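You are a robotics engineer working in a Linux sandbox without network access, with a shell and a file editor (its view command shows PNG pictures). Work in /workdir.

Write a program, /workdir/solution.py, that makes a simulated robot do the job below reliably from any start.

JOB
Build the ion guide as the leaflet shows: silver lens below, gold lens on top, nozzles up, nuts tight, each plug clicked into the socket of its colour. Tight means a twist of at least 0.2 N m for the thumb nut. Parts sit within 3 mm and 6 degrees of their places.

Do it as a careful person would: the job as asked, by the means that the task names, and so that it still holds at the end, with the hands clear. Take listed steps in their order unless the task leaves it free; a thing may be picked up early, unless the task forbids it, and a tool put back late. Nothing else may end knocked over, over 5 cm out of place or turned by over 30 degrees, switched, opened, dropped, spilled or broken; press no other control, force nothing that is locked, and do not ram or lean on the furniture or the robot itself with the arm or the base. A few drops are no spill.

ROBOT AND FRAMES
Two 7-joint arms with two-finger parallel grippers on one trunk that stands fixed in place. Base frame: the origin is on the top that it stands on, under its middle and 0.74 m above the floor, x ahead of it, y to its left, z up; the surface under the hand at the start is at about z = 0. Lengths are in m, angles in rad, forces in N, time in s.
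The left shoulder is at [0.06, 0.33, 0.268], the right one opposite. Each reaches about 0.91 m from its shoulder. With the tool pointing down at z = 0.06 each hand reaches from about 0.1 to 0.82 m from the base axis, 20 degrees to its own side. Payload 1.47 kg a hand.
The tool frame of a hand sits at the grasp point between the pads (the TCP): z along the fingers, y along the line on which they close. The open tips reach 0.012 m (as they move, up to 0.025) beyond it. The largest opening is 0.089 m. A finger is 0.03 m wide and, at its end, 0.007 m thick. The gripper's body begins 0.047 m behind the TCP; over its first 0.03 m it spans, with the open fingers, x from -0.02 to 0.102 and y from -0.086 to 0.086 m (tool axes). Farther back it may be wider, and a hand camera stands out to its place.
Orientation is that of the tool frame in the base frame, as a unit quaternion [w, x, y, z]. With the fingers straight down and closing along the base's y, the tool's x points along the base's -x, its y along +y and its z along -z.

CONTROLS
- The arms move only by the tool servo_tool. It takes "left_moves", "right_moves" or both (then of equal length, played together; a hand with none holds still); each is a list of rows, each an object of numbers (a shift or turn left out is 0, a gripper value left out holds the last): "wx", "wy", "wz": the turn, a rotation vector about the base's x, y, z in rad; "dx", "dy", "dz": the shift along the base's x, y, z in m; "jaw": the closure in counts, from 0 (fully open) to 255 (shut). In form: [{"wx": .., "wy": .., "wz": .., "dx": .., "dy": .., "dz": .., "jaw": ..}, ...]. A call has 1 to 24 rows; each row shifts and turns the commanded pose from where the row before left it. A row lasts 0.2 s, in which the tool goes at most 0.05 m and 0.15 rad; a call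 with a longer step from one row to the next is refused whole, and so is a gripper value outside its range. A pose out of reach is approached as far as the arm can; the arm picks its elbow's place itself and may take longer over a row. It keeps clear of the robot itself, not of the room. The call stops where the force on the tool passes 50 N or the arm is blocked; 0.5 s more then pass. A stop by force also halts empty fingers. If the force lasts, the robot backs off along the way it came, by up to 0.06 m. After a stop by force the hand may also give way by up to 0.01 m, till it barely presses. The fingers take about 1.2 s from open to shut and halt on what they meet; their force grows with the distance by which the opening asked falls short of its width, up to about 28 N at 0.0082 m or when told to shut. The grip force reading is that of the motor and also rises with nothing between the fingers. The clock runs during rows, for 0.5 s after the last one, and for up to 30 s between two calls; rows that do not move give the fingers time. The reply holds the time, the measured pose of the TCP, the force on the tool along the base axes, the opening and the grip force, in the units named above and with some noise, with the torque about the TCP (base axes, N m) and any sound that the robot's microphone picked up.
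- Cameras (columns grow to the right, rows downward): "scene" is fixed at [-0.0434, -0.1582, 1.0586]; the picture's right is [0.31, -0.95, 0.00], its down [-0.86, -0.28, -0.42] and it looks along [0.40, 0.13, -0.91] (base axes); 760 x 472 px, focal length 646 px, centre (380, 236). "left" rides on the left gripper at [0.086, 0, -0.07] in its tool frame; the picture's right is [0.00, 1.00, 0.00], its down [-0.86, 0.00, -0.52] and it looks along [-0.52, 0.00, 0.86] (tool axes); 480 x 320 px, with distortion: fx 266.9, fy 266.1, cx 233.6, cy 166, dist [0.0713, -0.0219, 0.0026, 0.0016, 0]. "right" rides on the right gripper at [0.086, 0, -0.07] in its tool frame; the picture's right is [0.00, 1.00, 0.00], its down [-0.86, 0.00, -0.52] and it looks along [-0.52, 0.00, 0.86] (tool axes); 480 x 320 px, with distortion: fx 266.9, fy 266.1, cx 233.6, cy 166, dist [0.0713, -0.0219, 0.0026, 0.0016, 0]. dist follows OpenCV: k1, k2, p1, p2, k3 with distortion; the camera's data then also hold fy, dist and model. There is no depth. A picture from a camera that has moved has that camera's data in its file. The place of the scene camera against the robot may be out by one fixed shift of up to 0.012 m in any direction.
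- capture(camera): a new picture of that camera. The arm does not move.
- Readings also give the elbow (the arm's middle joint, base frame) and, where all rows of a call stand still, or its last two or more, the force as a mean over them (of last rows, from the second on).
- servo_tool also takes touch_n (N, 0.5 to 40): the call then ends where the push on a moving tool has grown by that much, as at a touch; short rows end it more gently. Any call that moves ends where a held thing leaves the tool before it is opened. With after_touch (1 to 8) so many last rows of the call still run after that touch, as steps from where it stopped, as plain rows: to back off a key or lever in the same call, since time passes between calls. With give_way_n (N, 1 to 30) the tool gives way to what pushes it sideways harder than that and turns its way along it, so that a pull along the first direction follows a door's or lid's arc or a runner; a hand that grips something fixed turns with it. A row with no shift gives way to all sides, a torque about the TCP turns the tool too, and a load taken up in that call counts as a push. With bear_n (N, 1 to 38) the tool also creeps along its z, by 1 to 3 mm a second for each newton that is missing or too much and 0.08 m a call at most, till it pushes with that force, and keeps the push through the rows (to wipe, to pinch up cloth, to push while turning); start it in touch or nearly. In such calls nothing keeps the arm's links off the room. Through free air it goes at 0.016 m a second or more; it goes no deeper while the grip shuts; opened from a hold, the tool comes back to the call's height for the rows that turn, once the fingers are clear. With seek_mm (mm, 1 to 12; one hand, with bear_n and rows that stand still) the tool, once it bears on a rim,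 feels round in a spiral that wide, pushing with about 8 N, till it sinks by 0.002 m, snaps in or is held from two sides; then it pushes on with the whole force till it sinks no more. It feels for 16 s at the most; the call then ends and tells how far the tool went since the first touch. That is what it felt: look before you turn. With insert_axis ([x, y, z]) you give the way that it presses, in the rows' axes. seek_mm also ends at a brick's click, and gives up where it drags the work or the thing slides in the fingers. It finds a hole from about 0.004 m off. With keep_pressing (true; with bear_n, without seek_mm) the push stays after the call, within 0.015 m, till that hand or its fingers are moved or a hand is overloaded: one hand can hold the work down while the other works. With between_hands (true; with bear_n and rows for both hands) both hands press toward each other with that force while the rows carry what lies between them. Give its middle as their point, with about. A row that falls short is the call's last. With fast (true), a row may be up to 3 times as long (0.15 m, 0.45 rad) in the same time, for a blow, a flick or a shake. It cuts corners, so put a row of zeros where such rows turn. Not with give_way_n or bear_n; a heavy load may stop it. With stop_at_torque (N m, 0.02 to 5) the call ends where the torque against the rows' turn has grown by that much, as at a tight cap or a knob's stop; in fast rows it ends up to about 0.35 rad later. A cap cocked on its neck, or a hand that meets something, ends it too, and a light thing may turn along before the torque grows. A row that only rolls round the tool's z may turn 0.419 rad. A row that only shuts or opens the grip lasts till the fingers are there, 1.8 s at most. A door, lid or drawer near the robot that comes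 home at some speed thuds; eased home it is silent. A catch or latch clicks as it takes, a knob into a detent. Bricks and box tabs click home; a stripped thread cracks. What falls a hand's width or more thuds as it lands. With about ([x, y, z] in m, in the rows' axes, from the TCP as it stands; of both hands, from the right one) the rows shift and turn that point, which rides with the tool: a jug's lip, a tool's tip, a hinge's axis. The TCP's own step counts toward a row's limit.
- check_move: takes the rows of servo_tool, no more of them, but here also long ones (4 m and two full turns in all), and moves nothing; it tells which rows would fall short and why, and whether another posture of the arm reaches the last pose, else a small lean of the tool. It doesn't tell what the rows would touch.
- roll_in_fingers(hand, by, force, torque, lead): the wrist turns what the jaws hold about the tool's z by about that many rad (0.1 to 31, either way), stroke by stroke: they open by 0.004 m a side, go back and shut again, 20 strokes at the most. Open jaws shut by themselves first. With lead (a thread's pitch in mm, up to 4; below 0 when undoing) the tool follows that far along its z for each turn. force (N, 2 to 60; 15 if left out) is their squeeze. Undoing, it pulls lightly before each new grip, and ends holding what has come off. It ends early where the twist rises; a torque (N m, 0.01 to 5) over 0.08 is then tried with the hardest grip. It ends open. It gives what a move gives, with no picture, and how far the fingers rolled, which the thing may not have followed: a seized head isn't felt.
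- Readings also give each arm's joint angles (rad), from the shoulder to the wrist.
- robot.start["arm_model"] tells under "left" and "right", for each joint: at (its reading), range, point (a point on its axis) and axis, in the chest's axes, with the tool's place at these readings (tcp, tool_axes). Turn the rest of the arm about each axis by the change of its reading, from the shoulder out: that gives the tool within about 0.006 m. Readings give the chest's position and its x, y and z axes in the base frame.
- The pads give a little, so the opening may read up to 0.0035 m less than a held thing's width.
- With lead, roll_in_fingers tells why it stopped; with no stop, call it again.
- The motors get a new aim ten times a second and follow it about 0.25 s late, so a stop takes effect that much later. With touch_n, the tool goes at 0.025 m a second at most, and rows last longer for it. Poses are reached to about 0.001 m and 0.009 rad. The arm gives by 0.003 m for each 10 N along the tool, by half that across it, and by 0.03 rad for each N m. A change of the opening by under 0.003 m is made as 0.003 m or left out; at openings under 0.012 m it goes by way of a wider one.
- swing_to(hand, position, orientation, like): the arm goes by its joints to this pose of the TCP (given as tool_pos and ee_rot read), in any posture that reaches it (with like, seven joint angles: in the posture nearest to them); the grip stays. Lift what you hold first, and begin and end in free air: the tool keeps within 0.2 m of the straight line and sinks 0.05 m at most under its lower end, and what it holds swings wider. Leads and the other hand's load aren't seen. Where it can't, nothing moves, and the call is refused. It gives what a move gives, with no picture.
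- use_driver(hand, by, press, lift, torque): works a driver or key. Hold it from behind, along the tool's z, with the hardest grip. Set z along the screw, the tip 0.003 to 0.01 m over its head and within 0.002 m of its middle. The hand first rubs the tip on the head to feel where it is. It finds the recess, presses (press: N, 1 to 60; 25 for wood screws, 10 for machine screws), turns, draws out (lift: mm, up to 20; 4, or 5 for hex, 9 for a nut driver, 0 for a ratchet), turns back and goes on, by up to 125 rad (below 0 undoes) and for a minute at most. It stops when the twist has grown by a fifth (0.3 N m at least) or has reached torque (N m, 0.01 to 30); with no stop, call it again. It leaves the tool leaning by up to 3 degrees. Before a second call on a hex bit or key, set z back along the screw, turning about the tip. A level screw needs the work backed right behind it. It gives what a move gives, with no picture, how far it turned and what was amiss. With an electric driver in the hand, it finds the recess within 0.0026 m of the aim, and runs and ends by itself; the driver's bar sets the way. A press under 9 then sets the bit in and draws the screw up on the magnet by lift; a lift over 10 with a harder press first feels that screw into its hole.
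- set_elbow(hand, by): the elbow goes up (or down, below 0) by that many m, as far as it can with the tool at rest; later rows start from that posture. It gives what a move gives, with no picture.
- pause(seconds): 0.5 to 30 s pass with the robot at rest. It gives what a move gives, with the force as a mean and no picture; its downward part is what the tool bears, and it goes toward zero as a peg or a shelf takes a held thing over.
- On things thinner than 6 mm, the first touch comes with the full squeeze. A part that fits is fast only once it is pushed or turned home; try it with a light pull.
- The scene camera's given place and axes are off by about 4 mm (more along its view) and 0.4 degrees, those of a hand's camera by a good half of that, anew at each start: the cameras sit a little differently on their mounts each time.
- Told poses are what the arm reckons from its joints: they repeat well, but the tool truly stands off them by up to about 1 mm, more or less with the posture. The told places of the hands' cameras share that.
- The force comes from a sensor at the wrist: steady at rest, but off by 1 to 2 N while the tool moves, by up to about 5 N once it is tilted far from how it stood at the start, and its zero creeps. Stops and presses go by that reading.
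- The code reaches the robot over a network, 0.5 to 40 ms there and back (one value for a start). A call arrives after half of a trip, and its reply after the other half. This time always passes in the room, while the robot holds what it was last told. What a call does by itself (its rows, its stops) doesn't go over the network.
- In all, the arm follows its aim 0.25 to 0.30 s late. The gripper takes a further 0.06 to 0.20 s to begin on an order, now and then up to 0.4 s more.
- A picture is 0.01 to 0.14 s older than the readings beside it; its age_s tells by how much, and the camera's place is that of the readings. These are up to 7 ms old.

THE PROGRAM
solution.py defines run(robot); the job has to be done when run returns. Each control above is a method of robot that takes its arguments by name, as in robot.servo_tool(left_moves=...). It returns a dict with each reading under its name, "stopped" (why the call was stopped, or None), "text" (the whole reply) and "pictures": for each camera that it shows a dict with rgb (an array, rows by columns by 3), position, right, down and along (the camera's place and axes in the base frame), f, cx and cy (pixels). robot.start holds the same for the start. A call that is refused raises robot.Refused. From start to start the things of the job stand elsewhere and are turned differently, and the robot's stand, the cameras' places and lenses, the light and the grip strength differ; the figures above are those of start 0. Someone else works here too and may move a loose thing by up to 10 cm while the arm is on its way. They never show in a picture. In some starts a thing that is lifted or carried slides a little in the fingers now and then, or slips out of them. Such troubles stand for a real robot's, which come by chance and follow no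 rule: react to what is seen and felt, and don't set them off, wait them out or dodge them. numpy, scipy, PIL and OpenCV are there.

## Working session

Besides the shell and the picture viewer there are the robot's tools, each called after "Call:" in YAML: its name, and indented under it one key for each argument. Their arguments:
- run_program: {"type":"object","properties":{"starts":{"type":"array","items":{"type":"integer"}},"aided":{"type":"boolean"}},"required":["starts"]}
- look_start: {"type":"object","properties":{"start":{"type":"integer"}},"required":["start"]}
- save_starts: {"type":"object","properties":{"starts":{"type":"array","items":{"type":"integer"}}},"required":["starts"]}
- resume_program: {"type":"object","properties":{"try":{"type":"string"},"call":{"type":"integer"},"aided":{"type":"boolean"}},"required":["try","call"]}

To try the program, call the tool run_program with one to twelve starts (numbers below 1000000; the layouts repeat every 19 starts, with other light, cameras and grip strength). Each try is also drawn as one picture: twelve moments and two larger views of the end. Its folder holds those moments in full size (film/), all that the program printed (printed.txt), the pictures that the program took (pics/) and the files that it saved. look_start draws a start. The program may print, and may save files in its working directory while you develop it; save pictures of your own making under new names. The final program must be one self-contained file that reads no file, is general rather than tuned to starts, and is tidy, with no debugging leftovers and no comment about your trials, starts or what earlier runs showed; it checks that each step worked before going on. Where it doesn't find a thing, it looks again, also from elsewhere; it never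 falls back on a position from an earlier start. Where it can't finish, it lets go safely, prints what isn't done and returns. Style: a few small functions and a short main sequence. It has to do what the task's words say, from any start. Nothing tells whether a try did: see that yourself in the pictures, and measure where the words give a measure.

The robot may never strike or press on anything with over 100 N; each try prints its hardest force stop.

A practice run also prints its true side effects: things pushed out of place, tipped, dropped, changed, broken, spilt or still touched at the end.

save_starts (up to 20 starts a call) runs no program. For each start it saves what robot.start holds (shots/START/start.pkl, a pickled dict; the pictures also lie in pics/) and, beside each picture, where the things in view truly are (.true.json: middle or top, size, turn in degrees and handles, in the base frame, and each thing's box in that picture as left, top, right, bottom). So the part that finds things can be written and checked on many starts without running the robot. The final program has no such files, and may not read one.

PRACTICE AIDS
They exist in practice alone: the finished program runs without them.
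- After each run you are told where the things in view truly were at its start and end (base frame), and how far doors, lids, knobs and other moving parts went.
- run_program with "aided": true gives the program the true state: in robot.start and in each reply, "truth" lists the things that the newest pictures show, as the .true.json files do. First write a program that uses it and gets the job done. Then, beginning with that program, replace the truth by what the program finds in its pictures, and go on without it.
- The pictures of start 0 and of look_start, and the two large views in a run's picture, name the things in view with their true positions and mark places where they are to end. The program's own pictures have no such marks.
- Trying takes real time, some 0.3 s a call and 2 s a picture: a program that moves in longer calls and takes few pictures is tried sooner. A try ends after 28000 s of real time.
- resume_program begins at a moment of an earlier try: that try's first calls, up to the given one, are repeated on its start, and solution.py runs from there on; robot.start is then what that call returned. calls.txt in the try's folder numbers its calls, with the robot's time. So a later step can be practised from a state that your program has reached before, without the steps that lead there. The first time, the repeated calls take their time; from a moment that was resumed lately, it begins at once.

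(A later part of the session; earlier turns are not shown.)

```bash
cd /workdir && cat dev/build.py && cat dev/hooks.py && cat src/i_main.py
```

```text
import glob,sys
def build(extra=(),out='/workdir/solution.py'):
    s=''.join(open(f).read() for f in sorted(glob.glob('/workdir/src/*.py')))
    for e in extra: s+='\n\n'+open(e).read()
    open(out,'w').write(s); return s
if __name__=='__main__': print(len(build(sys.argv[1:]).splitlines()),'lines')
# ---- dev hooks
import pickle, time, os, traceback, re
np.set_printoptions(precision=4, suppress=True, linewidth=200)
LOG = open('log.txt', 'w'); STATE = {'n': 0, 'clock': 0, 'truth': [], 'caps': 0}
TN = {'guide flange':'flange','entrance lens':'silver lens','exit lens':'gold lens','rod yoke':'yoke','lens spacer':'spacer','pole rod':'rod','thumb nut':'nut','red shorting plug':'red plug','blue shorting plug':'blue plug','plug stand':'stand','rod stand':'rack','ion guide leaflet':'leaflet','lens rest':'tray'}
def log(*a): print('%d %.0f' % (STATE['n'], STATE['clock']), *a, file=LOG, flush=True)
class Spy:
    def __init__(s, robot): s._r = robot; s.start = robot.start; s.Refused = robot.Refused
    def __getattr__(s, name):
        f = getattr(s._r, name)
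        def call(**k):
            STATE['n'] += 1
            try: r = f(**k)
            except s._r.Refused as e:
                log('   REFUSED', name, str(e)[:200]); raise
            STATE['clock'] = r.get('clock', STATE['clock'])
            if name == 'check_move':
                if 'fall short' in r['text']: log('   CHECK', r['text'][:200])
                return r
            if name == 'capture': STATE['truth'] = r.get('truth', []); STATE['caps'] += 1; return r
            h = k.get('hand') or ('left' if 'left_moves' in k else 'right' if 'right_moves' in k else None)
            if h:
                rows = k.get(h + '_moves', []); o = {a: b for a, b in k.items() if 'moves' not in a and a not in ('hand', 'position', 'orientation', 'like')}
                d = np.array([[x.get(c, 0) for c in ('dx', 'dy', 'dz')] for x in rows]).sum(0) * 1000 if rows else ''
                extra = {a: b for a, b in r.items() if not a.startswith(('left_', 'right_', 'chest')) and a not in ('text', 'pictures', 'clock', 'stopped', 'truth') and 'allow a turn' not in a and 'head pan' not in a}
                log('   .', name[:5], h[0], np.round(d, 1) if rows else '', rows[0].get('jaw', '') if rows else '', o or '', '->', np.round(np.array(r[h + '_tool_pos']) * 1000, 1), 'F', r[h + '_contact_force'], 'Tz', r[h + '_ft_torque'][2], 'w', r[h + '_opening'], re.sub(r'stopped in row \d+ \(\w+ hand\): ', 'STOP ', r['stopped'] or '').replace('the force on the tool changed by as much as was asked', 'touch').split(';')[0][:90], extra or '')
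            return r
        return call
def truth_of(kind, pose):
    c = apply(pose, SHAPES[kind].middle); T = [t for t in STATE['truth'] if TN.get(t['name']) == kind]
    if not T: return ''
    t = min(T, key=lambda t: length(c - t['centre']))
    return 'err %s tilt %s yaw %s' % (np.round((c - t['centre']) * 1000, 1), t['tilt'], t['yaw'])
def wrapf(name, before=None, after=None):
    f = globals()[name]
    def g(*a, **k):
        t0 = time.process_time(); m = before(*a, **k) if before else None
        r = f(*a, **k)
        if after: after(r, m, time.process_time() - t0, *a, **k)
        return r
    globals()[name] = g
def rv(a, b): return np.round(turn_between(a, b), 3)
wrapf('measure', None, lambda r, m, t, bench, thing, guess, *a, **k: STATE.get('quiet') or log('  measure', thing.kind, 'q %.2f' % r[1], 'moved', np.round((r[0] - guess)[:3, 3] * 1000, 1), rv(guess, r[0]), truth_of(thing.kind, r[0]), ))
def held_log(r, m, t, bench, arm, v):
    part = arm.load; m = arm.as_taken
    log('  held', part.kind, 'q %.2f' % r, 'moved', np.round((apply(part.offset, part.shape.middle) - apply(m, part.shape.middle)) * 1000, 1), rv(m, part.offset), truth_of(part.kind, part.pose))
wrapf('measure_held', None, held_log)
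def fit_log(r, m, t, bench, thing, guess, views):
    STATE['quiet'] = m
    if not m and np.allclose(guess, bench.last_way.pose): rec('measure', thing, guess, views, bench, args=()); STATE['fits'] = []
    if not m:
        STATE['fits'].append(r)
        if len(STATE['fits']) == len(NUDGES):
            p, q = max(STATE['fits'], key=lambda f: f[1]); g = bench.last_way.pose
            log('  measure', thing.kind, 'q %.2f' % q, 'moved', np.round((p - g)[:3, 3] * 1000, 1), rv(g, p), truth_of(thing.kind, p))
wrapf('best_fit', lambda *a: (STATE.get('quiet'), STATE.update(quiet=1))[0], fit_log)
def located(r, m, t, bench, thing, views):
    STATE.update(quiet=0)
    if thing.lost or thing.strayed or not np.allclose(m, thing.pose) and m[2, 3] > -1: log(' LOCATE', thing.kind, '%.1fs' % t, np.round(apply(thing.pose, thing.shape.middle), 3), 'axis', np.round(thing.pose[:3, 2], 2), truth_of(thing.kind, thing.pose))
wrapf('locate', lambda bench, thing, views: (STATE.update(quiet=1), thing.pose)[1], located)
def desc(w): return '%s c%.1f w%.0f tilt %.2f at %s J%s' % (w.arm.side, w.cost, w.opening * 1000, np.arctan2(w.tool[2, 0], -w.tool[2, 2]), np.round(w.tool[:3, 3], 3), np.round(w.joints, 1))
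wrapf('reach_round', lambda bench, part, way: log('PICK', part.kind, desc(way)))
wrapf('shove', lambda bench, part, way, push: log('SHOVE', part.kind, np.round(push[:2, 3], 3)))
for nm in ('set_down', 'mount'): wrapf(nm, lambda bench, way, *a, nm=nm: log(nm.upper(), way.arm.load.kind, desc(way)))
def flatten(bench):
    objs = [*bench.arms, *bench.things]; ix = lambda o: None if o is None else [o is x for x in objs].index(True)
    return dict(arms=[{k: v for k, v in vars(a).items() if k not in ('robot', 'load', 'grip', 'way')} for a in bench.arms],
                things=[(t.kind, t.offset, ix(t.carrier), t.mounted, t.strayed) for t in bench.things], n=STATE['n'])
def unflatten(d, robot):
    bench = Bench.__new__(Bench); bench.arms = []; bench.dead_ends = []; bench.last_way = None; bench.regrip = False
    for v in d['arms']:
        a = Arm.__new__(Arm); vars(a).update(v); a.robot = robot; a.load = a.grip = a.way = a.as_taken = None; bench.arms.append(a)
    bench.things = [Thing(k, o) for k, o, *_ in d['things']]; objs = [*bench.arms, *bench.things]
    for t, (k, o, c, m, l) in zip(bench.things, d['things']): t.carrier = None if c is None else objs[c]; t.mounted = m; t.strayed = l is True
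    bench.leaflet, bench.flange, bench.rack, bench.stand = (bench.all(k)[0] for k in FIXTURES); bench.plans = {}; bench.survey_turns = itertools.cycle((0.0, 0.7, -0.7))
    return bench
def begin(bench, task, *a):
    STATE['step'] = STATE.get('step', -2) + 1
    log('STEP', STATE['step'], task.__name__, a[0] if a and isinstance(a[0], str) else ''); pickle.dump(dict(flatten(bench), step=STATE['step']), open('state_%02d_%04d.pkl' % (max(STATE['step'], 0), STATE['n']), 'wb'))
wrapf('persist', begin)
wrapf('calibrate', lambda b, arm: arm.mount.copy(), lambda r, m, t, b, arm: log('CAL', arm.side, np.round((inverse(m) @ arm.mount)[:3, 3] * 1000, 1), rv(m, arm.mount), truth_of('flange', b.flange.pose)))
REC = {'views': {}, 'calls': []}
_look = Arm.look
def look(self):
    v = _look(self); v.n = STATE['caps']
    REC['views'][v.n] = dict(call=STATE['n'], side=self.side, tool=v.tool, mount=self.mount, opening=self.opening, tint=self.tint, truth=STATE['truth'])
    return v
Arm.look = look
def rec(name, thing, pose, views, bench=None, **k):
    REC['calls'].append(dict(name=name, n=STATE['n'], kind=thing.kind, pose=pose, offset=thing.offset.copy(), views=[v.n for v in views], bound_for=thing.bound_for, strayed=thing.strayed,
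        things=bench and [(t.kind, t.pose if t.carrier not in bench.arms else None, t.offset, t is thing, t.mounted) for t in bench.things], **k))
wrapf('measure', lambda bench, thing, guess, views, *a, **k: STATE.get('quiet') or rec('measure', thing, guess, views, bench, args=a))
wrapf('measure_held', lambda bench, arm, views: rec('held', arm.load, arm.load.pose, views, bench, as_taken=arm.as_taken))
wrapf('locate', lambda bench, thing, views: thing.strayed and thing.lost and rec('locate', thing, thing.pose, views, bench))
wrapf('recover', lambda b, e: log('RECOVER', repr(e)))
real_run = run
def run(robot):
    try: real_run(Spy(robot))
    except Exception as e:
        log(traceback.format_exc()); print('FAILED', repr(e)[:100])
    log('END'); pickle.dump(REC, open('rec.pkl', 'wb'))


# ---------------------------------------------------------------- the job

def at(x, y, z):
    return shift(x / 1000, y / 1000, z / 1000)


# The leaflet's steps: a part, the thing that takes it, and its seat on that thing (mm).
STEPS = [
    ("red plug", "flange", at(-SOCKET_X, SOCKET_Y, 19)), ("blue plug", "flange", at(SOCKET_X, SOCKET_Y, 19)),
    ("silver lens", "flange", at(0, 0, 18)),
    *(("spacer", "flange", at(x, 0, 22)) for x in (-STUD_X, STUD_X)),
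    ("yoke", "flange", at(0, 0, 34)),
    *(("rod", "yoke", at(x, y, 1)) for x, y in ROD_HOLES),
    ("yoke", "flange", at(0, 0, 134)),
    *(("spacer", "flange", at(x, 0, 144)) for x in (-STUD_X, STUD_X)),
    ("gold lens", "flange", at(0, 0, 156)),
    *(("nut", "flange", at(x, 0, 166)) for x in (-STUD_X, STUD_X)),
]
ATTEMPTS = 24


def fetch(bench, kind, seat):
    """Picks up a part of a kind, if possible so that it can go straight to its seat; gives the arm that holds it."""
    parts = [part for part in bench.all(kind) if part.strayed] or bench.all(kind)
    for plan, part in itertools.product((taking_onward, taking_for_detour), parts):
        if way := plan(bench, part, seat):
            pick(bench, part, way)
            return way.arm
    part = min(parts, key=lambda part: len(part.missed_at))
    if part.strayed and part.detours < 6:
        if choice := min(shovings(bench, part), key=lambda choice: choice[0].cost, default=None):
            shove(bench, part, *choice)
    if len(part.missed_at) < 3:
        raise Missing(part)
    bench.start_afresh(f"no {kind} can be reached")


def install(bench, kind, anchor_kind, seat):
    """Moves a part of a kind to its seat, or to where it is better to take; tells whether the seat is filled."""
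    anchor = bench.all(anchor_kind, mounted=anchor_kind != "flange")[0]
    goal, bench.plans = anchor.pose @ seat, {}
    for part in bench.all(kind):
        if kind not in PLUGS and length((part.pose - goal)[:3, 3]) < 0.004 and part.carrier not in bench.arms:
            part.put(goal, anchor)
            part.mounted = True
            return True
    arm = next((arm for arm in bench.arms if arm.load), None) or fetch(bench, kind, goal)
    holding, bench.plans = (bench, arm, arm.load, arm.grip), {}
    direct = way_to_seat(*holding, goal)
    if not direct or bench.regrip:
        if way := cheapest(ways_aside(*holding, goal)) or cheapest(ways_aside(*holding, None)):
            set_down(bench, way)
            return False
    if not direct:
        bench.start_afresh(f"there is no place for the {kind}")
    mount(bench, direct, anchor)
    return True


def recover(bench, setback):
    """Gets the hands clear, notes what not to try again, and looks for what has gone astray."""
    missing = isinstance(setback, Missing)
    bench.regrip = type(setback) is Setback and any(arm.load for arm in bench.arms)
    if bench.last_way and not (missing and setback.thing.lost):
        bench.dead_ends.append(bench.last_way)
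    bench.last_way = None
    if missing:
        (bench.flange if setback.thing.mounted else setback.thing).lose()
    for arm in bench.arms:
        if arm.way and not arm.load and arm.opening < arm.way.opening - 0.003:
            arm.set_jaws(arm.way.opening)
        back_out(arm)
    loose = [thing for thing in bench.things if not thing.mounted and thing.carrier not in bench.arms]
    if any(thing.strayed and thing.lost for thing in loose):
        search(bench, [], loose)


def persist(bench, task, *arguments):
    """Works at a task until it tells that it is done."""
    setback = None
    bench.dead_ends.clear()
    for _ in range(ATTEMPTS):
        try:
            bench.regrip = False
            if setback:
                recover(bench, setback)
            if task(bench, *arguments):
                return
            setback = None
        except Setback as error:
            setback = error
    raise Failure(str(setback or "too many attempts"))


def put_away(bench, arm):
    """Sets the held part on a free spot, if need be just as it is held."""
    bench.dead_ends.clear()
    for way in itertools.islice(ways_aside(bench, arm, arm.load, arm.grip, None), 4):
        with contextlib.suppress(Blocked):
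            return set_down(bench, way)
        back_out(arm)
    over = shift(*(next(free_spots(bench, arm.load)) - arm.load.pose)[:2, 3]) @ arm.aim
    arm.move(over)
    arm.lower(over[2, 3], 6)
    release(arm, arm.load.pose)
    arm.move(over)


def leave_off(bench):
    """Sets down what is still held and takes the hands clear."""
    for arm in sorted(bench.arms, key=lambda arm: not arm.way and not arm.load):
        for _ in range(3):
            with contextlib.suppress(Setback):
                back_out(arm)
                if arm.load:
                    put_away(bench, arm)
                arm.swing(arm.parking)
                break


def run(robot):
    bench = Bench(robot)
    for arm in bench.arms:
        arm.move(shift(z=0.34 - arm.aim[2, 3]) @ arm.aim)
    try:
        persist(bench, get_to_know)
        for step in STEPS:
            persist(bench, install, *step)
        persist(bench, tighten)
    except (Failure, robot.Refused) as failure:
        loose = [thing.kind for thing in bench.things if thing.kind in HOLDS and not thing.mounted]
        print(f"Not finished: {failure}. Not mounted: {', '.join(loose) or 'nothing'}. The nuts are not both tight.")
    leave_off(bench)
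```

```bash
cd /workdir && python dev/build.py dev/hooks.py && python -c "import ast;ast.parse(open('solution.py').read())"
```

```text
1812 lines
```

Call:
run_program:
  starts: [152,153,154,155,156,157,158,159,160,161,162,163]
  aided: false

```text
start 152: the program ran to its end; ended at 1678 s after 879 calls; force stops 0; side effects: none; picture: runs/033_start152/film.png
truly, at the start (base frame, m): guide flange middle [0.32, 0.009, 0.089], turned 99.0 degrees; entrance lens middle [0.345, 0.221, 0.021], turned -97.0 degrees; exit lens middle [0.424, 0.211, 0.021], turned -97.0 degrees; rod yoke middle [0.178, 0.043, 0.005], turned -91.0 degrees; rod yoke middle [0.182, -0.19, 0.005], turned -122.0 degrees; lens spacer middle [0.14, 0.394, 0.006], turned 72.0 degrees; lens spacer middle [0.242, 0.39, 0.006], turned 128.0 degrees; lens spacer middle [0.042, 0.202, 0.006], turned -164.0 degrees; lens spacer middle [0.135, 0.21, 0.006], turned 52.0 degrees; pole rod middle [0.38, -0.113, 0.057], turned -84.0 degrees; pole rod middle [0.385, -0.159, 0.057], turned -84.0 degrees; pole rod middle [0.39, -0.204, 0.057], turned -84.0 degrees; pole rod middle [0.395, -0.25, 0.057], turned -84.0 degrees; thumb nut middle [0.375, -0.337, 0.01], turned -83.0 degrees; thumb nut middle [0.334, -0.458, 0.01], turned -26.0 degrees; red shorting plug middle [0.316, -0.391, 0.007], turned 26.0 degrees
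truly, at the end (base frame, m): guide flange middle [0.319, 0.009, 0.089], turned 99.0 degrees; entrance lens middle [0.32, 0.01, 0.024], turned -81.0 degrees; exit lens middle [0.32, 0.009, 0.161], turned -81.0 degrees; rod yoke middle [0.32, 0.009, 0.139], turned -80.0 degrees; rod yoke middle [0.319, 0.009, 0.039], turned 99.0 degrees; lens spacer middle [0.327, -0.035, 0.028], turned 148.0 degrees; pole rod middle [0.307, 0.018, 0.089], turned -21.0 degrees; pole rod middle [0.328, 0.022, 0.089], turned -6.0 degrees; pole rod middle [0.311, -0.003, 0.089], turned 84.0 degrees; pole rod middle [0.332, 0.0, 0.089], turned -36.0 degrees; thumb nut middle [0.312, 0.054, 0.17], turned 111.0 degrees; thumb nut middle [0.327, -0.035, 0.169], turned -66.0 degrees; red shorting plug middle [0.371, -0.009, 0.036], turned -46.0 degrees; blue shorting plug middle [0.363, 0.043, 0.036], turned -66.0 degrees; plug stand middle [0.297, -0.322, 0.007], turned -89.0 degrees

start 153: the program ran to its end; ended at 1522 s after 799 calls; force stops 0; side effects: none; picture: runs/033_start153/film.png
truly, at the start (base frame, m): guide flange middle [0.283, -0.01, 0.089], turned -96.0 degrees; entrance lens middle [0.33, 0.185, 0.021], turned -90.0 degrees; exit lens middle [0.41, 0.185, 0.021], turned -90.0 degrees; rod yoke middle [0.2, 0.292, 0.005], turned 176.0 degrees; rod yoke middle [0.127, -0.215, 0.005], turned -9.0 degrees; lens spacer middle [0.252, 0.213, 0.006], turned 104.0 degrees; lens spacer middle [0.123, -0.027, 0.006], turned -173.0 degrees; lens spacer middle [0.184, 0.447, 0.006], turned 77.0 degrees; lens spacer middle [0.385, 0.006, 0.006], turned 53.0 degrees; pole rod middle [0.433, -0.142, 0.057], turned -102.0 degrees; pole rod middle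 [0.423, -0.187, 0.057], turned -102.0 degrees; pole rod middle [0.413, -0.232, 0.057], turned -102.0 degrees; pole rod middle [0.403, -0.277, 0.057], turned -102.0 degrees; thumb nut middle [0.445, -0.393, 0.01], turned 66.0 degrees; thumb nut middle [0.25, -0.172, 0.01], turned -115.0 degrees; blue shorting plug middle [0.229, -0.258, 0.007], turned -33.0 degrees
truly, at the end (base frame, m): guide flange middle [0.283, -0.01, 0.089], turned -96.0 degrees; entrance lens middle [0.283, -0.01, 0.024], turned -96.0 degrees; exit lens middle [0.282, -0.01, 0.161], turned -96.0 degrees; rod yoke middle [0.282, -0.01, 0.039], turned -96.0 degrees; rod yoke middle [0.282, -0.009, 0.139], turned 84.0 degrees; lens spacer middle [0.278, -0.054, 0.028], turned 130.0 degrees; lens spacer middle [0.278, -0.054, 0.15], turned -126.0 degrees; pole rod middle [0.273, 0.002, 0.089], turned -51.0 degrees; pole rod middle [0.294, 0.0, 0.089], turned -36.0 degrees; pole rod middle [0.271, -0.019, 0.089], turned 54.0 degrees; pole rod middle [0.292, -0.021, 0.089], turned -51.0 degrees; thumb nut middle [0.278, -0.054, 0.17], turned 113.0 degrees; thumb nut middle [0.287, 0.035, 0.169], turned 129.0 degrees; red shorting plug middle [0.237, 0.021, 0.036], turned -142.0 degrees; blue shorting plug middle [0.232, -0.031, 0.036], turned 166.0 degrees; plug stand middle [0.295, -0.315, 0.007], turned -90.0 degrees

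start 154: the program ran to its end; ended at 1394 s after 713 calls; force stops 0; side effects: none; picture: runs/033_start154/film.png
truly, at the start (base frame, m): guide flange middle [0.278, 0.085, 0.089], turned -93.0 degrees; entrance lens middle [0.292, 0.268, 0.021], turned -80.0 degrees; exit lens middle [0.371, 0.281, 0.021], turned -80.0 degrees; rod yoke middle [0.045, 0.172, 0.005], turned 93.0 degrees; rod yoke middle [0.281, -0.064, 0.005], turned -178.0 degrees; lens spacer middle [0.168, 0.093, 0.006], turned 75.0 degrees; lens spacer middle [0.454, 0.425, 0.006], turned -126.0 degrees; lens spacer middle [0.279, 0.427, 0.006], turned -41.0 degrees; lens spacer middle [0.32, 0.538, 0.006], turned -138.0 degrees; pole rod middle [0.397, -0.039, 0.057], turned -93.0 degrees; pole rod middle [0.395, -0.085, 0.057], turned -93.0 degrees; pole rod middle [0.392, -0.131, 0.057], turned -93.0 degrees; pole rod middle [0.39, -0.177, 0.057], turned -93.0 degrees; thumb nut middle [0.055, -0.101, 0.01], turned -173.0 degrees; thumb nut middle [0.319, -0.306, 0.01], turned 28.0 degrees; red shorting plug middle [0.234, -0.236, 0.007], turned 49.0 degrees
truly, at the end (base frame, m): guide flange middle [0.279, 0.085, 0.089], turned -93.0 degrees; entrance lens middle [0.279, 0.085, 0.024], turned -93.0 degrees; exit lens middle [0.278, 0.085, 0.161], turned -93.0 degrees; rod yoke middle [0.278, 0.085, 0.139], turned 87.0 degrees; rod yoke middle [0.279, 0.085, 0.039], turned -93.0 degrees; lens spacer middle [0.276, 0.041, 0.15], turned -114.0 degrees; lens spacer middle [0.277, 0.04, 0.028], turned -11.0 degrees; pole rod middle [0.268, 0.097, 0.089], turned 148.0 degrees; pole rod middle [0.289, 0.095, 0.089], turned -47.0 degrees; pole rod middle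 [0.268, 0.075, 0.089], turned 57.0 degrees; pole rod middle [0.289, 0.074, 0.089], turned -63.0 degrees; thumb nut middle [0.281, 0.13, 0.169], turned 50.0 degrees; thumb nut middle [0.277, 0.04, 0.17], turned 88.0 degrees; red shorting plug middle [0.232, 0.113, 0.036], turned -112.0 degrees; blue shorting plug middle [0.23, 0.062, 0.036], turned -137.0 degrees; lens rest middle [0.331, 0.275, 0.008], turned -80.0 degrees

start 155: the program ran to its end; ended at 1429 s after 749 calls; force stops 0; side effects: none; picture: runs/033_start155/film.png
truly, at the start (base frame, m): guide flange middle [0.306, 0.029, 0.089], turned -87.0 degrees; entrance lens middle [0.328, 0.204, 0.021], turned -87.0 degrees; exit lens middle [0.408, 0.208, 0.021], turned -87.0 degrees; rod yoke middle [0.529, 0.273, 0.005], turned 12.0 degrees; rod yoke middle [0.094, -0.066, 0.005], turned -84.0 degrees; lens spacer middle [0.079, 0.221, 0.006], turned -81.0 degrees; lens spacer middle [0.237, 0.354, 0.006], turned 67.0 degrees; lens spacer middle [0.21, 0.151, 0.006], turned 170.0 degrees; lens spacer middle [0.204, 0.249, 0.006], turned -14.0 degrees; pole rod middle [0.407, -0.174, 0.057], turned -104.0 degrees; pole rod middle [0.396, -0.219, 0.057], turned -104.0 degrees; pole rod middle [0.384, -0.264, 0.057], turned -104.0 degrees; pole rod middle [0.373, -0.308, 0.057], turned -104.0 degrees; thumb nut middle [0.335, -0.092, 0.01], turned -124.0 degrees; thumb nut middle [0.304, -0.408, 0.01], turned -66.0 degrees; red shorting plug middle [0.204, -0.051, 0.007], turned 119.0 degrees
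truly, at the end (base frame, m): guide flange middle [0.306, 0.03, 0.089], turned -87.0 degrees; entrance lens middle [0.306, 0.03, 0.024], turned -87.0 degrees; exit lens middle [0.305, 0.029, 0.161], turned -88.0 degrees; rod yoke middle [0.306, 0.029, 0.039], turned -88.0 degrees; rod yoke middle [0.306, 0.029, 0.139], turned -87.0 degrees; lens spacer middle [0.307, -0.015, 0.15], turned 109.0 degrees; lens spacer middle [0.307, -0.015, 0.028], turned -143.0 degrees; pole rod middle [0.295, 0.039, 0.089], turned -43.0 degrees; pole rod middle [0.296, 0.018, 0.089], turned 62.0 degrees; pole rod middle [0.317, 0.019, 0.089], turned -58.0 degrees; thumb nut middle [0.304, 0.075, 0.169], turned -31.0 degrees; thumb nut middle [0.308, -0.015, 0.17], turned 19.0 degrees; red shorting plug middle [0.257, 0.053, 0.036], turned 150.0 degrees; blue shorting plug middle [0.259, 0.001, 0.036], turned -147.0 degrees; plug stand middle [0.295, -0.315, 0.007], turned -90.0 degrees

start 156: the program ran to its end; ended at 1407 s after 757 calls; force stops 0; side effects: none; picture: runs/033_start156/film.png
truly, at the start (base frame, m): guide flange middle [0.318, -0.112, 0.089], turned -107.0 degrees; entrance lens middle [0.345, 0.128, 0.021], turned -104.0 degrees; exit lens middle [0.422, 0.108, 0.021], turned -104.0 degrees; rod yoke middle [0.115, -0.087, 0.005], turned -174.0 degrees; rod yoke middle [0.037, -0.447, 0.005], turned -25.0 degrees; lens spacer middle [0.21, 0.151, 0.006], turned -45.0 degrees; lens spacer middle [0.263, 0.144, 0.006], turned 72.0 degrees; lens spacer middle [0.116, 0.027, 0.006], turned 131.0 degrees; pole rod middle [0.403, -0.306, 0.057], turned -102.0 degrees; pole rod middle [0.393, -0.351, 0.057], turned -102.0 degrees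; pole rod middle [0.384, -0.396, 0.057], turned -102.0 degrees; pole rod middle [0.374, -0.441, 0.057], turned -102.0 degrees; thumb nut middle [0.239, -0.409, 0.01], turned -32.0 degrees; thumb nut middle [0.003, -0.255, 0.01], turned -98.0 degrees; red shorting plug middle [0.244, -0.315, 0.007], turned -25.0 degrees; blue shorting plug middle [0.506, -0.405, 0.007], turned 161.0 degrees
truly, at the end (base frame, m): guide flange middle [0.318, -0.112, 0.089], turned -107.0 degrees; entrance lens middle [0.318, -0.112, 0.024], turned 73.0 degrees; exit lens middle [0.318, -0.112, 0.161], turned -107.0 degrees; rod yoke middle [0.318, -0.112, 0.039], turned -107.0 degrees; rod yoke middle [0.318, -0.112, 0.139], turned -108.0 degrees; lens spacer middle [0.305, -0.156, 0.028], turned -32.0 degrees; lens spacer middle [0.304, -0.155, 0.15], turned -151.0 degrees; pole rod middle [0.311, -0.099, 0.089], turned -32.0 degrees; pole rod middle [0.332, -0.105, 0.089], turned -32.0 degrees; pole rod middle [0.305, -0.119, 0.089], turned 73.0 degrees; pole rod middle [0.325, -0.126, 0.089], turned -47.0 degrees; thumb nut middle [0.332, -0.069, 0.169], turned 158.0 degrees; thumb nut middle [0.305, -0.155, 0.17], turned 83.0 degrees; red shorting plug middle [0.28, -0.073, 0.036], turned 137.0 degrees; blue shorting plug middle [0.265, -0.123, 0.036], turned 74.0 degrees; plug stand middle [0.295, -0.415, 0.007], turned -90.0 degrees

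start 157: the program ran to its end; ended at 681 s after 432 calls; force stops 0; side effects: none; picture: runs/033_start157/film.png
truly, at the start (base frame, m): guide flange middle [0.341, -0.126, 0.089], turned 78.0 degrees; entrance lens middle [0.249, 0.14, 0.021], turned -96.0 degrees; exit lens middle [0.328, 0.131, 0.021], turned -96.0 degrees; rod yoke middle [0.026, 0.127, 0.005], turned 108.0 degrees; rod yoke middle [0.121, -0.085, 0.005], turned 59.0 degrees; lens spacer middle [0.216, 0.238, 0.006], turned -171.0 degrees; lens spacer middle [0.24, 0.005, 0.006], turned 99.0 degrees; lens spacer middle [0.408, 0.196, 0.006], turned 22.0 degrees; lens spacer middle [0.117, 0.262, 0.006], turned -150.0 degrees; pole rod middle [0.375, -0.247, 0.057], turned -91.0 degrees; pole rod middle [0.374, -0.293, 0.057], turned -91.0 degrees; pole rod middle [0.373, -0.339, 0.057], turned -91.0 degrees; pole rod middle [0.372, -0.385, 0.057], turned -91.0 degrees; thumb nut middle [0.388, -0.545, 0.01], turned -74.0 degrees; thumb nut middle [0.074, -0.237, 0.01], turned 87.0 degrees; red shorting plug middle [0.344, -0.447, 0.007], turned -84.0 degrees
truly, at the end (base frame, m): guide flange middle [0.341, -0.126, 0.089], turned 78.0 degrees; entrance lens middle [0.341, -0.126, 0.024], turned -102.0 degrees; exit lens middle [0.328, 0.131, 0.021], turned -96.0 degrees; rod yoke middle [0.341, -0.126, 0.039], turned -103.0 degrees; rod yoke middle [0.121, -0.085, 0.005], turned 59.0 degrees; lens spacer middle [0.24, 0.005, 0.006], turned 99.0 degrees; lens spacer middle [0.332, -0.17, 0.028], turned 45.0 degrees; lens spacer middle [0.117, 0.262, 0.006], turned -150.0 degrees; pole rod middle [0.375, -0.247, 0.057], turned -91.0 degrees; pole rod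 middle [0.374, -0.293, 0.057], turned -91.0 degrees; pole rod middle [0.373, -0.339, 0.057], turned -91.0 degrees; pole rod middle [0.381, -0.363, 0.06], turned -82.0 degrees; thumb nut middle [0.388, -0.545, 0.01], turned -74.0 degrees; thumb nut middle [0.074, -0.237, 0.01], turned 87.0 degrees; red shorting plug middle [0.383, -0.161, 0.036], turned 62.0 degrees; blue shorting plug middle [0.394, -0.111, 0.036], turned 78.0 degrees
Not finished: no rod can be reached. Not mounted: gold lens, yoke, nut, nut, spacer, spacer, rod, rod, rod, rod. The nuts are not both tight.

start 158: the program ran to its end; ended at 1592 s after 834 calls; force stops 0; side effects: none; picture: runs/033_start158/film.png
truly, at the start (base frame, m): guide flange middle [0.258, 0.083, 0.089], turned 146.0 degrees; entrance lens middle [0.345, 0.282, 0.021], turned -89.0 degrees; exit lens middle [0.425, 0.283, 0.021], turned -89.0 degrees; rod yoke middle [0.073, 0.121, 0.005], turned -74.0 degrees; rod yoke middle [0.132, -0.136, 0.005], turned 113.0 degrees; lens spacer middle [-0.003, 0.205, 0.006], turned 68.0 degrees; lens spacer middle [0.302, 0.507, 0.006], turned 54.0 degrees; lens spacer middle [0.225, 0.457, 0.006], turned -52.0 degrees; lens spacer middle [0.131, 0.245, 0.006], turned 162.0 degrees; pole rod middle [0.383, -0.068, 0.057], turned -77.0 degrees; pole rod middle [0.393, -0.113, 0.057], turned -77.0 degrees; pole rod middle [0.404, -0.158, 0.057], turned -77.0 degrees; pole rod middle [0.414, -0.203, 0.057], turned -77.0 degrees; thumb nut middle [0.479, -0.167, 0.01], turned -119.0 degrees; thumb nut middle [0.366, -0.359, 0.01], turned -94.0 degrees; red shorting plug middle [0.173, -0.293, 0.007], turned -14.0 degrees
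truly, at the end (base frame, m): guide flange middle [0.257, 0.084, 0.089], turned 144.0 degrees; entrance lens middle [0.257, 0.084, 0.024], turned -35.0 degrees; exit lens middle [0.258, 0.084, 0.161], turned -36.0 degrees; rod yoke middle [0.257, 0.083, 0.139], turned -36.0 degrees; rod yoke middle [0.257, 0.084, 0.039], turned -36.0 degrees; lens spacer middle [0.294, 0.057, 0.028], turned -117.0 degrees; pole rod middle [0.272, 0.086, 0.089], turned -65.0 degrees; pole rod middle [0.259, 0.069, 0.089], turned -141.0 degrees; pole rod middle [0.242, 0.081, 0.089], turned 9.0 degrees; thumb nut middle [0.221, 0.11, 0.17], turned 20.0 degrees; thumb nut middle [0.294, 0.057, 0.169], turned 174.0 degrees; red shorting plug middle [0.306, 0.107, 0.036], turned 60.0 degrees; blue shorting plug middle [0.264, 0.138, 0.036], turned 12.0 degrees; lens rest middle [0.385, 0.283, 0.008], turned -89.0 degrees

start 159: the program ran to its end; ended at 1363 s after 700 calls; force stops 0; side effects: none; picture: runs/033_start159/film.png
truly, at the start (base frame, m): guide flange middle [0.274, 0.094, 0.089], turned 94.0 degrees; entrance lens middle [0.331, 0.292, 0.021], turned -87.0 degrees; exit lens middle [0.41, 0.296, 0.021], turned -87.0 degrees; rod yoke middle [0.275, 0.515, 0.005], turned -59.0 degrees; rod yoke middle [0.271, -0.039, 0.005], turned 158.0 degrees; lens spacer middle [0.375, 0.404, 0.006], turned 92.0 degrees; lens spacer middle [0.169, 0.228, 0.006], turned 119.0 degrees; lens spacer middle [0.206, 0.328, 0.006], turned 15.0 degrees; lens spacer middle [0.162, 0.388, 0.006], turned -64.0 degrees; pole rod middle [0.396, -0.059, 0.057], turned -97.0 degrees; pole rod middle [0.391, -0.105, 0.057], turned -97.0 degrees; pole rod middle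 [0.385, -0.151, 0.057], turned -97.0 degrees; pole rod middle [0.379, -0.196, 0.057], turned -97.0 degrees; thumb nut middle [0.4, -0.28, 0.01], turned 40.0 degrees; thumb nut middle [0.288, -0.363, 0.01], turned -151.0 degrees; ion guide leaflet middle [0.582, 0.017, 0.133], turned -89.0 degrees
truly, at the end (base frame, m): guide flange middle [0.274, 0.095, 0.089], turned 92.0 degrees; entrance lens middle [0.273, 0.094, 0.024], turned -88.0 degrees; exit lens middle [0.274, 0.095, 0.161], turned -88.0 degrees; rod yoke middle [0.274, 0.094, 0.039], turned 92.0 degrees; rod yoke middle [0.273, 0.095, 0.139], turned 92.0 degrees; lens spacer middle [0.275, 0.05, 0.028], turned 169.0 degrees; lens spacer middle [0.275, 0.049, 0.15], turned -2.0 degrees; pole rod middle [0.263, 0.105, 0.089], turned 152.0 degrees; pole rod middle [0.283, 0.106, 0.089], turned -43.0 degrees; pole rod middle [0.263, 0.084, 0.089], turned 62.0 degrees; pole rod middle [0.285, 0.084, 0.089], turned -58.0 degrees; thumb nut middle [0.275, 0.05, 0.169], turned 149.0 degrees; thumb nut middle [0.272, 0.14, 0.17], turned -70.0 degrees; red shorting plug middle [0.323, 0.071, 0.036], turned 16.0 degrees; blue shorting plug middle [0.321, 0.123, 0.036], turned -42.0 degrees; lens rest middle [0.37, 0.294, 0.008], turned -87.0 degrees

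start 160: the program ran to its end; ended at 1472 s after 811 calls; force stops 0; side effects: none; picture: runs/033_start160/film.png
truly, at the start (base frame, m): guide flange middle [0.338, 0.071, 0.089], turned -14.0 degrees; entrance lens middle [0.325, 0.272, 0.021], turned -109.0 degrees; exit lens middle [0.401, 0.247, 0.021], turned -109.0 degrees; rod yoke middle [0.095, 0.142, 0.005], turned -177.0 degrees; rod yoke middle [0.099, -0.036, 0.005], turned 82.0 degrees; lens spacer middle [0.177, 0.318, 0.006], turned -96.0 degrees; lens spacer middle [0.209, 0.109, 0.006], turned -100.0 degrees; lens spacer middle [0.28, 0.452, 0.006], turned 132.0 degrees; lens spacer middle [0.226, 0.373, 0.006], turned -83.0 degrees; pole rod middle [0.362, -0.08, 0.057], turned -75.0 degrees; pole rod middle [0.375, -0.125, 0.057], turned -75.0 degrees; pole rod middle [0.387, -0.169, 0.057], turned -75.0 degrees; pole rod middle [0.399, -0.213, 0.057], turned -75.0 degrees; thumb nut middle [0.262, -0.089, 0.01], turned 179.0 degrees; thumb nut middle [0.208, -0.382, 0.01], turned -110.0 degrees; red shorting plug middle [0.184, -0.019, 0.007], turned 119.0 degrees
truly, at the end (base frame, m): guide flange middle [0.338, 0.071, 0.089], turned -15.0 degrees; entrance lens middle [0.338, 0.071, 0.024], turned 165.0 degrees; exit lens middle [0.338, 0.071, 0.161], turned 165.0 degrees; rod yoke middle [0.338, 0.071, 0.139], turned 165.0 degrees; rod yoke middle [0.338, 0.071, 0.039], turned 165.0 degrees; pole rod middle [0.325, 0.063, 0.089], turned 45.0 degrees; pole rod middle [0.331, 0.084, 0.089], turned 59.0 degrees; pole rod middle [0.346, 0.058, 0.089], turned 150.0 degrees; pole rod middle [0.351, 0.078, 0.089], turned -90.0 degrees; thumb nut middle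 [0.294, 0.083, 0.169], turned -77.0 degrees; thumb nut middle [0.382, 0.06, 0.17], turned 153.0 degrees; red shorting plug middle [0.301, 0.031, 0.036], turned -43.0 degrees; blue shorting plug middle [0.351, 0.018, 0.036], turned -29.0 degrees; lens rest middle [0.363, 0.26, 0.008], turned -109.0 degrees

start 161: the program ran to its end; ended at 1355 s after 719 calls; force stops 0; side effects: none; picture: runs/033_start161/film.png
truly, at the start (base frame, m): guide flange middle [0.289, 0.014, 0.089], turned -86.0 degrees; entrance lens middle [0.33, 0.185, 0.021], turned -90.0 degrees; exit lens middle [0.41, 0.185, 0.021], turned -90.0 degrees; rod yoke middle [0.427, -0.049, 0.005], turned 73.0 degrees; rod yoke middle [0.127, -0.448, 0.005], turned -76.0 degrees; lens spacer middle [0.111, 0.098, 0.006], turned -80.0 degrees; lens spacer middle [0.163, 0.185, 0.006], turned 97.0 degrees; lens spacer middle [0.484, 0.314, 0.006], turned 150.0 degrees; lens spacer middle [0.234, 0.189, 0.006], turned -95.0 degrees; pole rod middle [0.365, -0.197, 0.057], turned -89.0 degrees; pole rod middle [0.366, -0.243, 0.057], turned -89.0 degrees; pole rod middle [0.366, -0.289, 0.057], turned -89.0 degrees; pole rod middle [0.367, -0.335, 0.057], turned -89.0 degrees; thumb nut middle [0.429, -0.169, 0.01], turned 161.0 degrees; thumb nut middle [0.145, -0.119, 0.01], turned 163.0 degrees; red shorting plug middle [0.56, -0.269, 0.007], turned 112.0 degrees
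truly, at the end (base frame, m): guide flange middle [0.289, 0.014, 0.089], turned -86.0 degrees; entrance lens middle [0.289, 0.015, 0.024], turned 94.0 degrees; exit lens middle [0.289, 0.014, 0.161], turned -87.0 degrees; rod yoke middle [0.289, 0.014, 0.039], turned 94.0 degrees; rod yoke middle [0.288, 0.015, 0.139], turned -86.0 degrees; lens spacer middle [0.291, -0.03, 0.15], turned 61.0 degrees; lens spacer middle [0.291, -0.031, 0.028], turned -93.0 degrees; pole rod middle [0.3, 0.005, 0.089], turned -101.0 degrees; pole rod middle [0.279, 0.003, 0.089], turned 169.0 degrees; pole rod middle [0.299, 0.026, 0.089], turned -86.0 degrees; pole rod middle [0.278, 0.024, 0.089], turned -26.0 degrees; thumb nut middle [0.292, -0.031, 0.17], turned 173.0 degrees; thumb nut middle [0.286, 0.059, 0.169], turned -4.0 degrees; red shorting plug middle [0.239, 0.037, 0.036], turned -138.0 degrees; blue shorting plug middle [0.243, -0.015, 0.036], turned 126.0 degrees; plug stand middle [0.295, -0.315, 0.007], turned -90.0 degrees

start 162: the program ran to its end; ended at 1492 s after 809 calls; force stops 0; side effects: none; picture: runs/033_start162/film.png
truly, at the start (base frame, m): guide flange middle [0.301, -0.092, 0.089], turned -92.0 degrees; entrance lens middle [0.286, 0.081, 0.021], turned -87.0 degrees; exit lens middle [0.366, 0.085, 0.021], turned -87.0 degrees; rod yoke middle [0.17, 0.287, 0.005], turned 67.0 degrees; rod yoke middle [0.215, -0.242, 0.005], turned 83.0 degrees; lens spacer middle [0.133, 0.032, 0.006], turned -2.0 degrees; lens spacer middle [0.376, 0.22, 0.006], turned -101.0 degrees; lens spacer middle [0.148, -0.206, 0.006], turned -118.0 degrees; pole rod middle [0.404, -0.252, 0.057], turned -92.0 degrees; pole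 rod middle [0.403, -0.298, 0.057], turned -92.0 degrees; pole rod middle [0.401, -0.344, 0.057], turned -92.0 degrees; pole rod middle [0.4, -0.39, 0.057], turned -92.0 degrees; thumb nut middle [0.474, -0.373, 0.01], turned 150.0 degrees; thumb nut middle [0.369, -0.479, 0.01], turned -121.0 degrees; red shorting plug middle [0.293, -0.232, 0.007], turned 100.0 degrees; blue shorting plug middle [0.446, -0.165, 0.007], turned 32.0 degrees
truly, at the end (base frame, m): guide flange middle [0.301, -0.092, 0.089], turned -93.0 degrees; entrance lens middle [0.3, -0.092, 0.024], turned -93.0 degrees; exit lens middle [0.3, -0.092, 0.161], turned -93.0 degrees; rod yoke middle [0.301, -0.092, 0.139], turned -93.0 degrees; rod yoke middle [0.301, -0.092, 0.039], turned -93.0 degrees; lens spacer middle [0.303, -0.047, 0.15], turned 64.0 degrees; lens spacer middle [0.298, -0.137, 0.15], turned -14.0 degrees; lens spacer middle [0.298, -0.137, 0.028], turned -3.0 degrees; pole rod middle [0.291, -0.081, 0.089], turned -18.0 degrees; pole rod middle [0.312, -0.082, 0.089], turned -3.0 degrees; pole rod middle [0.29, -0.102, 0.089], turned 87.0 degrees; pole rod middle [0.311, -0.103, 0.089], turned -33.0 degrees; thumb nut middle [0.303, -0.047, 0.169], turned 66.0 degrees; thumb nut middle [0.299, -0.137, 0.169], turned -34.0 degrees; red shorting plug middle [0.254, -0.064, 0.036], turned 118.0 degrees; blue shorting plug middle [0.252, -0.116, 0.036], turned 60.0 degrees

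start 163: the program ran to its end; ended at 1472 s after 801 calls; force stops 0; side effects: none; picture: runs/033_start163/film.png
truly, at the start (base frame, m): guide flange middle [0.243, 0.049, 0.089], turned -6.0 degrees; entrance lens middle [0.334, 0.252, 0.021], turned -111.0 degrees; exit lens middle [0.409, 0.224, 0.021], turned -111.0 degrees; rod yoke middle [0.095, 0.194, 0.005], turned -82.0 degrees; rod yoke middle [0.103, -0.156, 0.005], turned -98.0 degrees; lens spacer middle [0.351, 0.363, 0.006], turned 77.0 degrees; lens spacer middle [0.239, 0.287, 0.006], turned -51.0 degrees; lens spacer middle [0.464, 0.432, 0.006], turned 108.0 degrees; lens spacer middle [0.221, 0.378, 0.006], turned -174.0 degrees; pole rod middle [0.403, -0.025, 0.057], turned -98.0 degrees; pole rod middle [0.397, -0.071, 0.057], turned -98.0 degrees; pole rod middle [0.39, -0.116, 0.057], turned -98.0 degrees; pole rod middle [0.383, -0.162, 0.057], turned -98.0 degrees; thumb nut middle [0.095, -0.001, 0.01], turned 168.0 degrees; thumb nut middle [0.271, -0.373, 0.01], turned 20.0 degrees; red shorting plug middle [0.51, -0.19, 0.007], turned -153.0 degrees
truly, at the end (base frame, m): guide flange middle [0.243, 0.051, 0.089], turned -7.0 degrees; entrance lens middle [0.243, 0.052, 0.024], turned 173.0 degrees; exit lens middle [0.243, 0.051, 0.161], turned 173.0 degrees; rod yoke middle [0.243, 0.051, 0.139], turned -7.0 degrees; rod yoke middle [0.243, 0.051, 0.039], turned 173.0 degrees; lens spacer middle [0.287, 0.046, 0.15], turned -53.0 degrees; pole rod middle [0.232, 0.042, 0.089], turned 38.0 degrees; pole rod middle [0.234, 0.064, 0.089], turned 38.0 degrees; pole rod middle [0.252, 0.04, 0.089], turned 128.0 degrees; pole rod middle [0.255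, 0.06, 0.089], turned -108.0 degrees; thumb nut middle [0.288, 0.046, 0.17], turned 67.0 degrees; thumb nut middle [0.198, 0.057, 0.169], turned 116.0 degrees; red shorting plug middle [0.211, 0.007, 0.036], turned -112.0 degrees; blue shorting plug middle [0.263, 0.0, 0.036], turned -51.0 degrees
```

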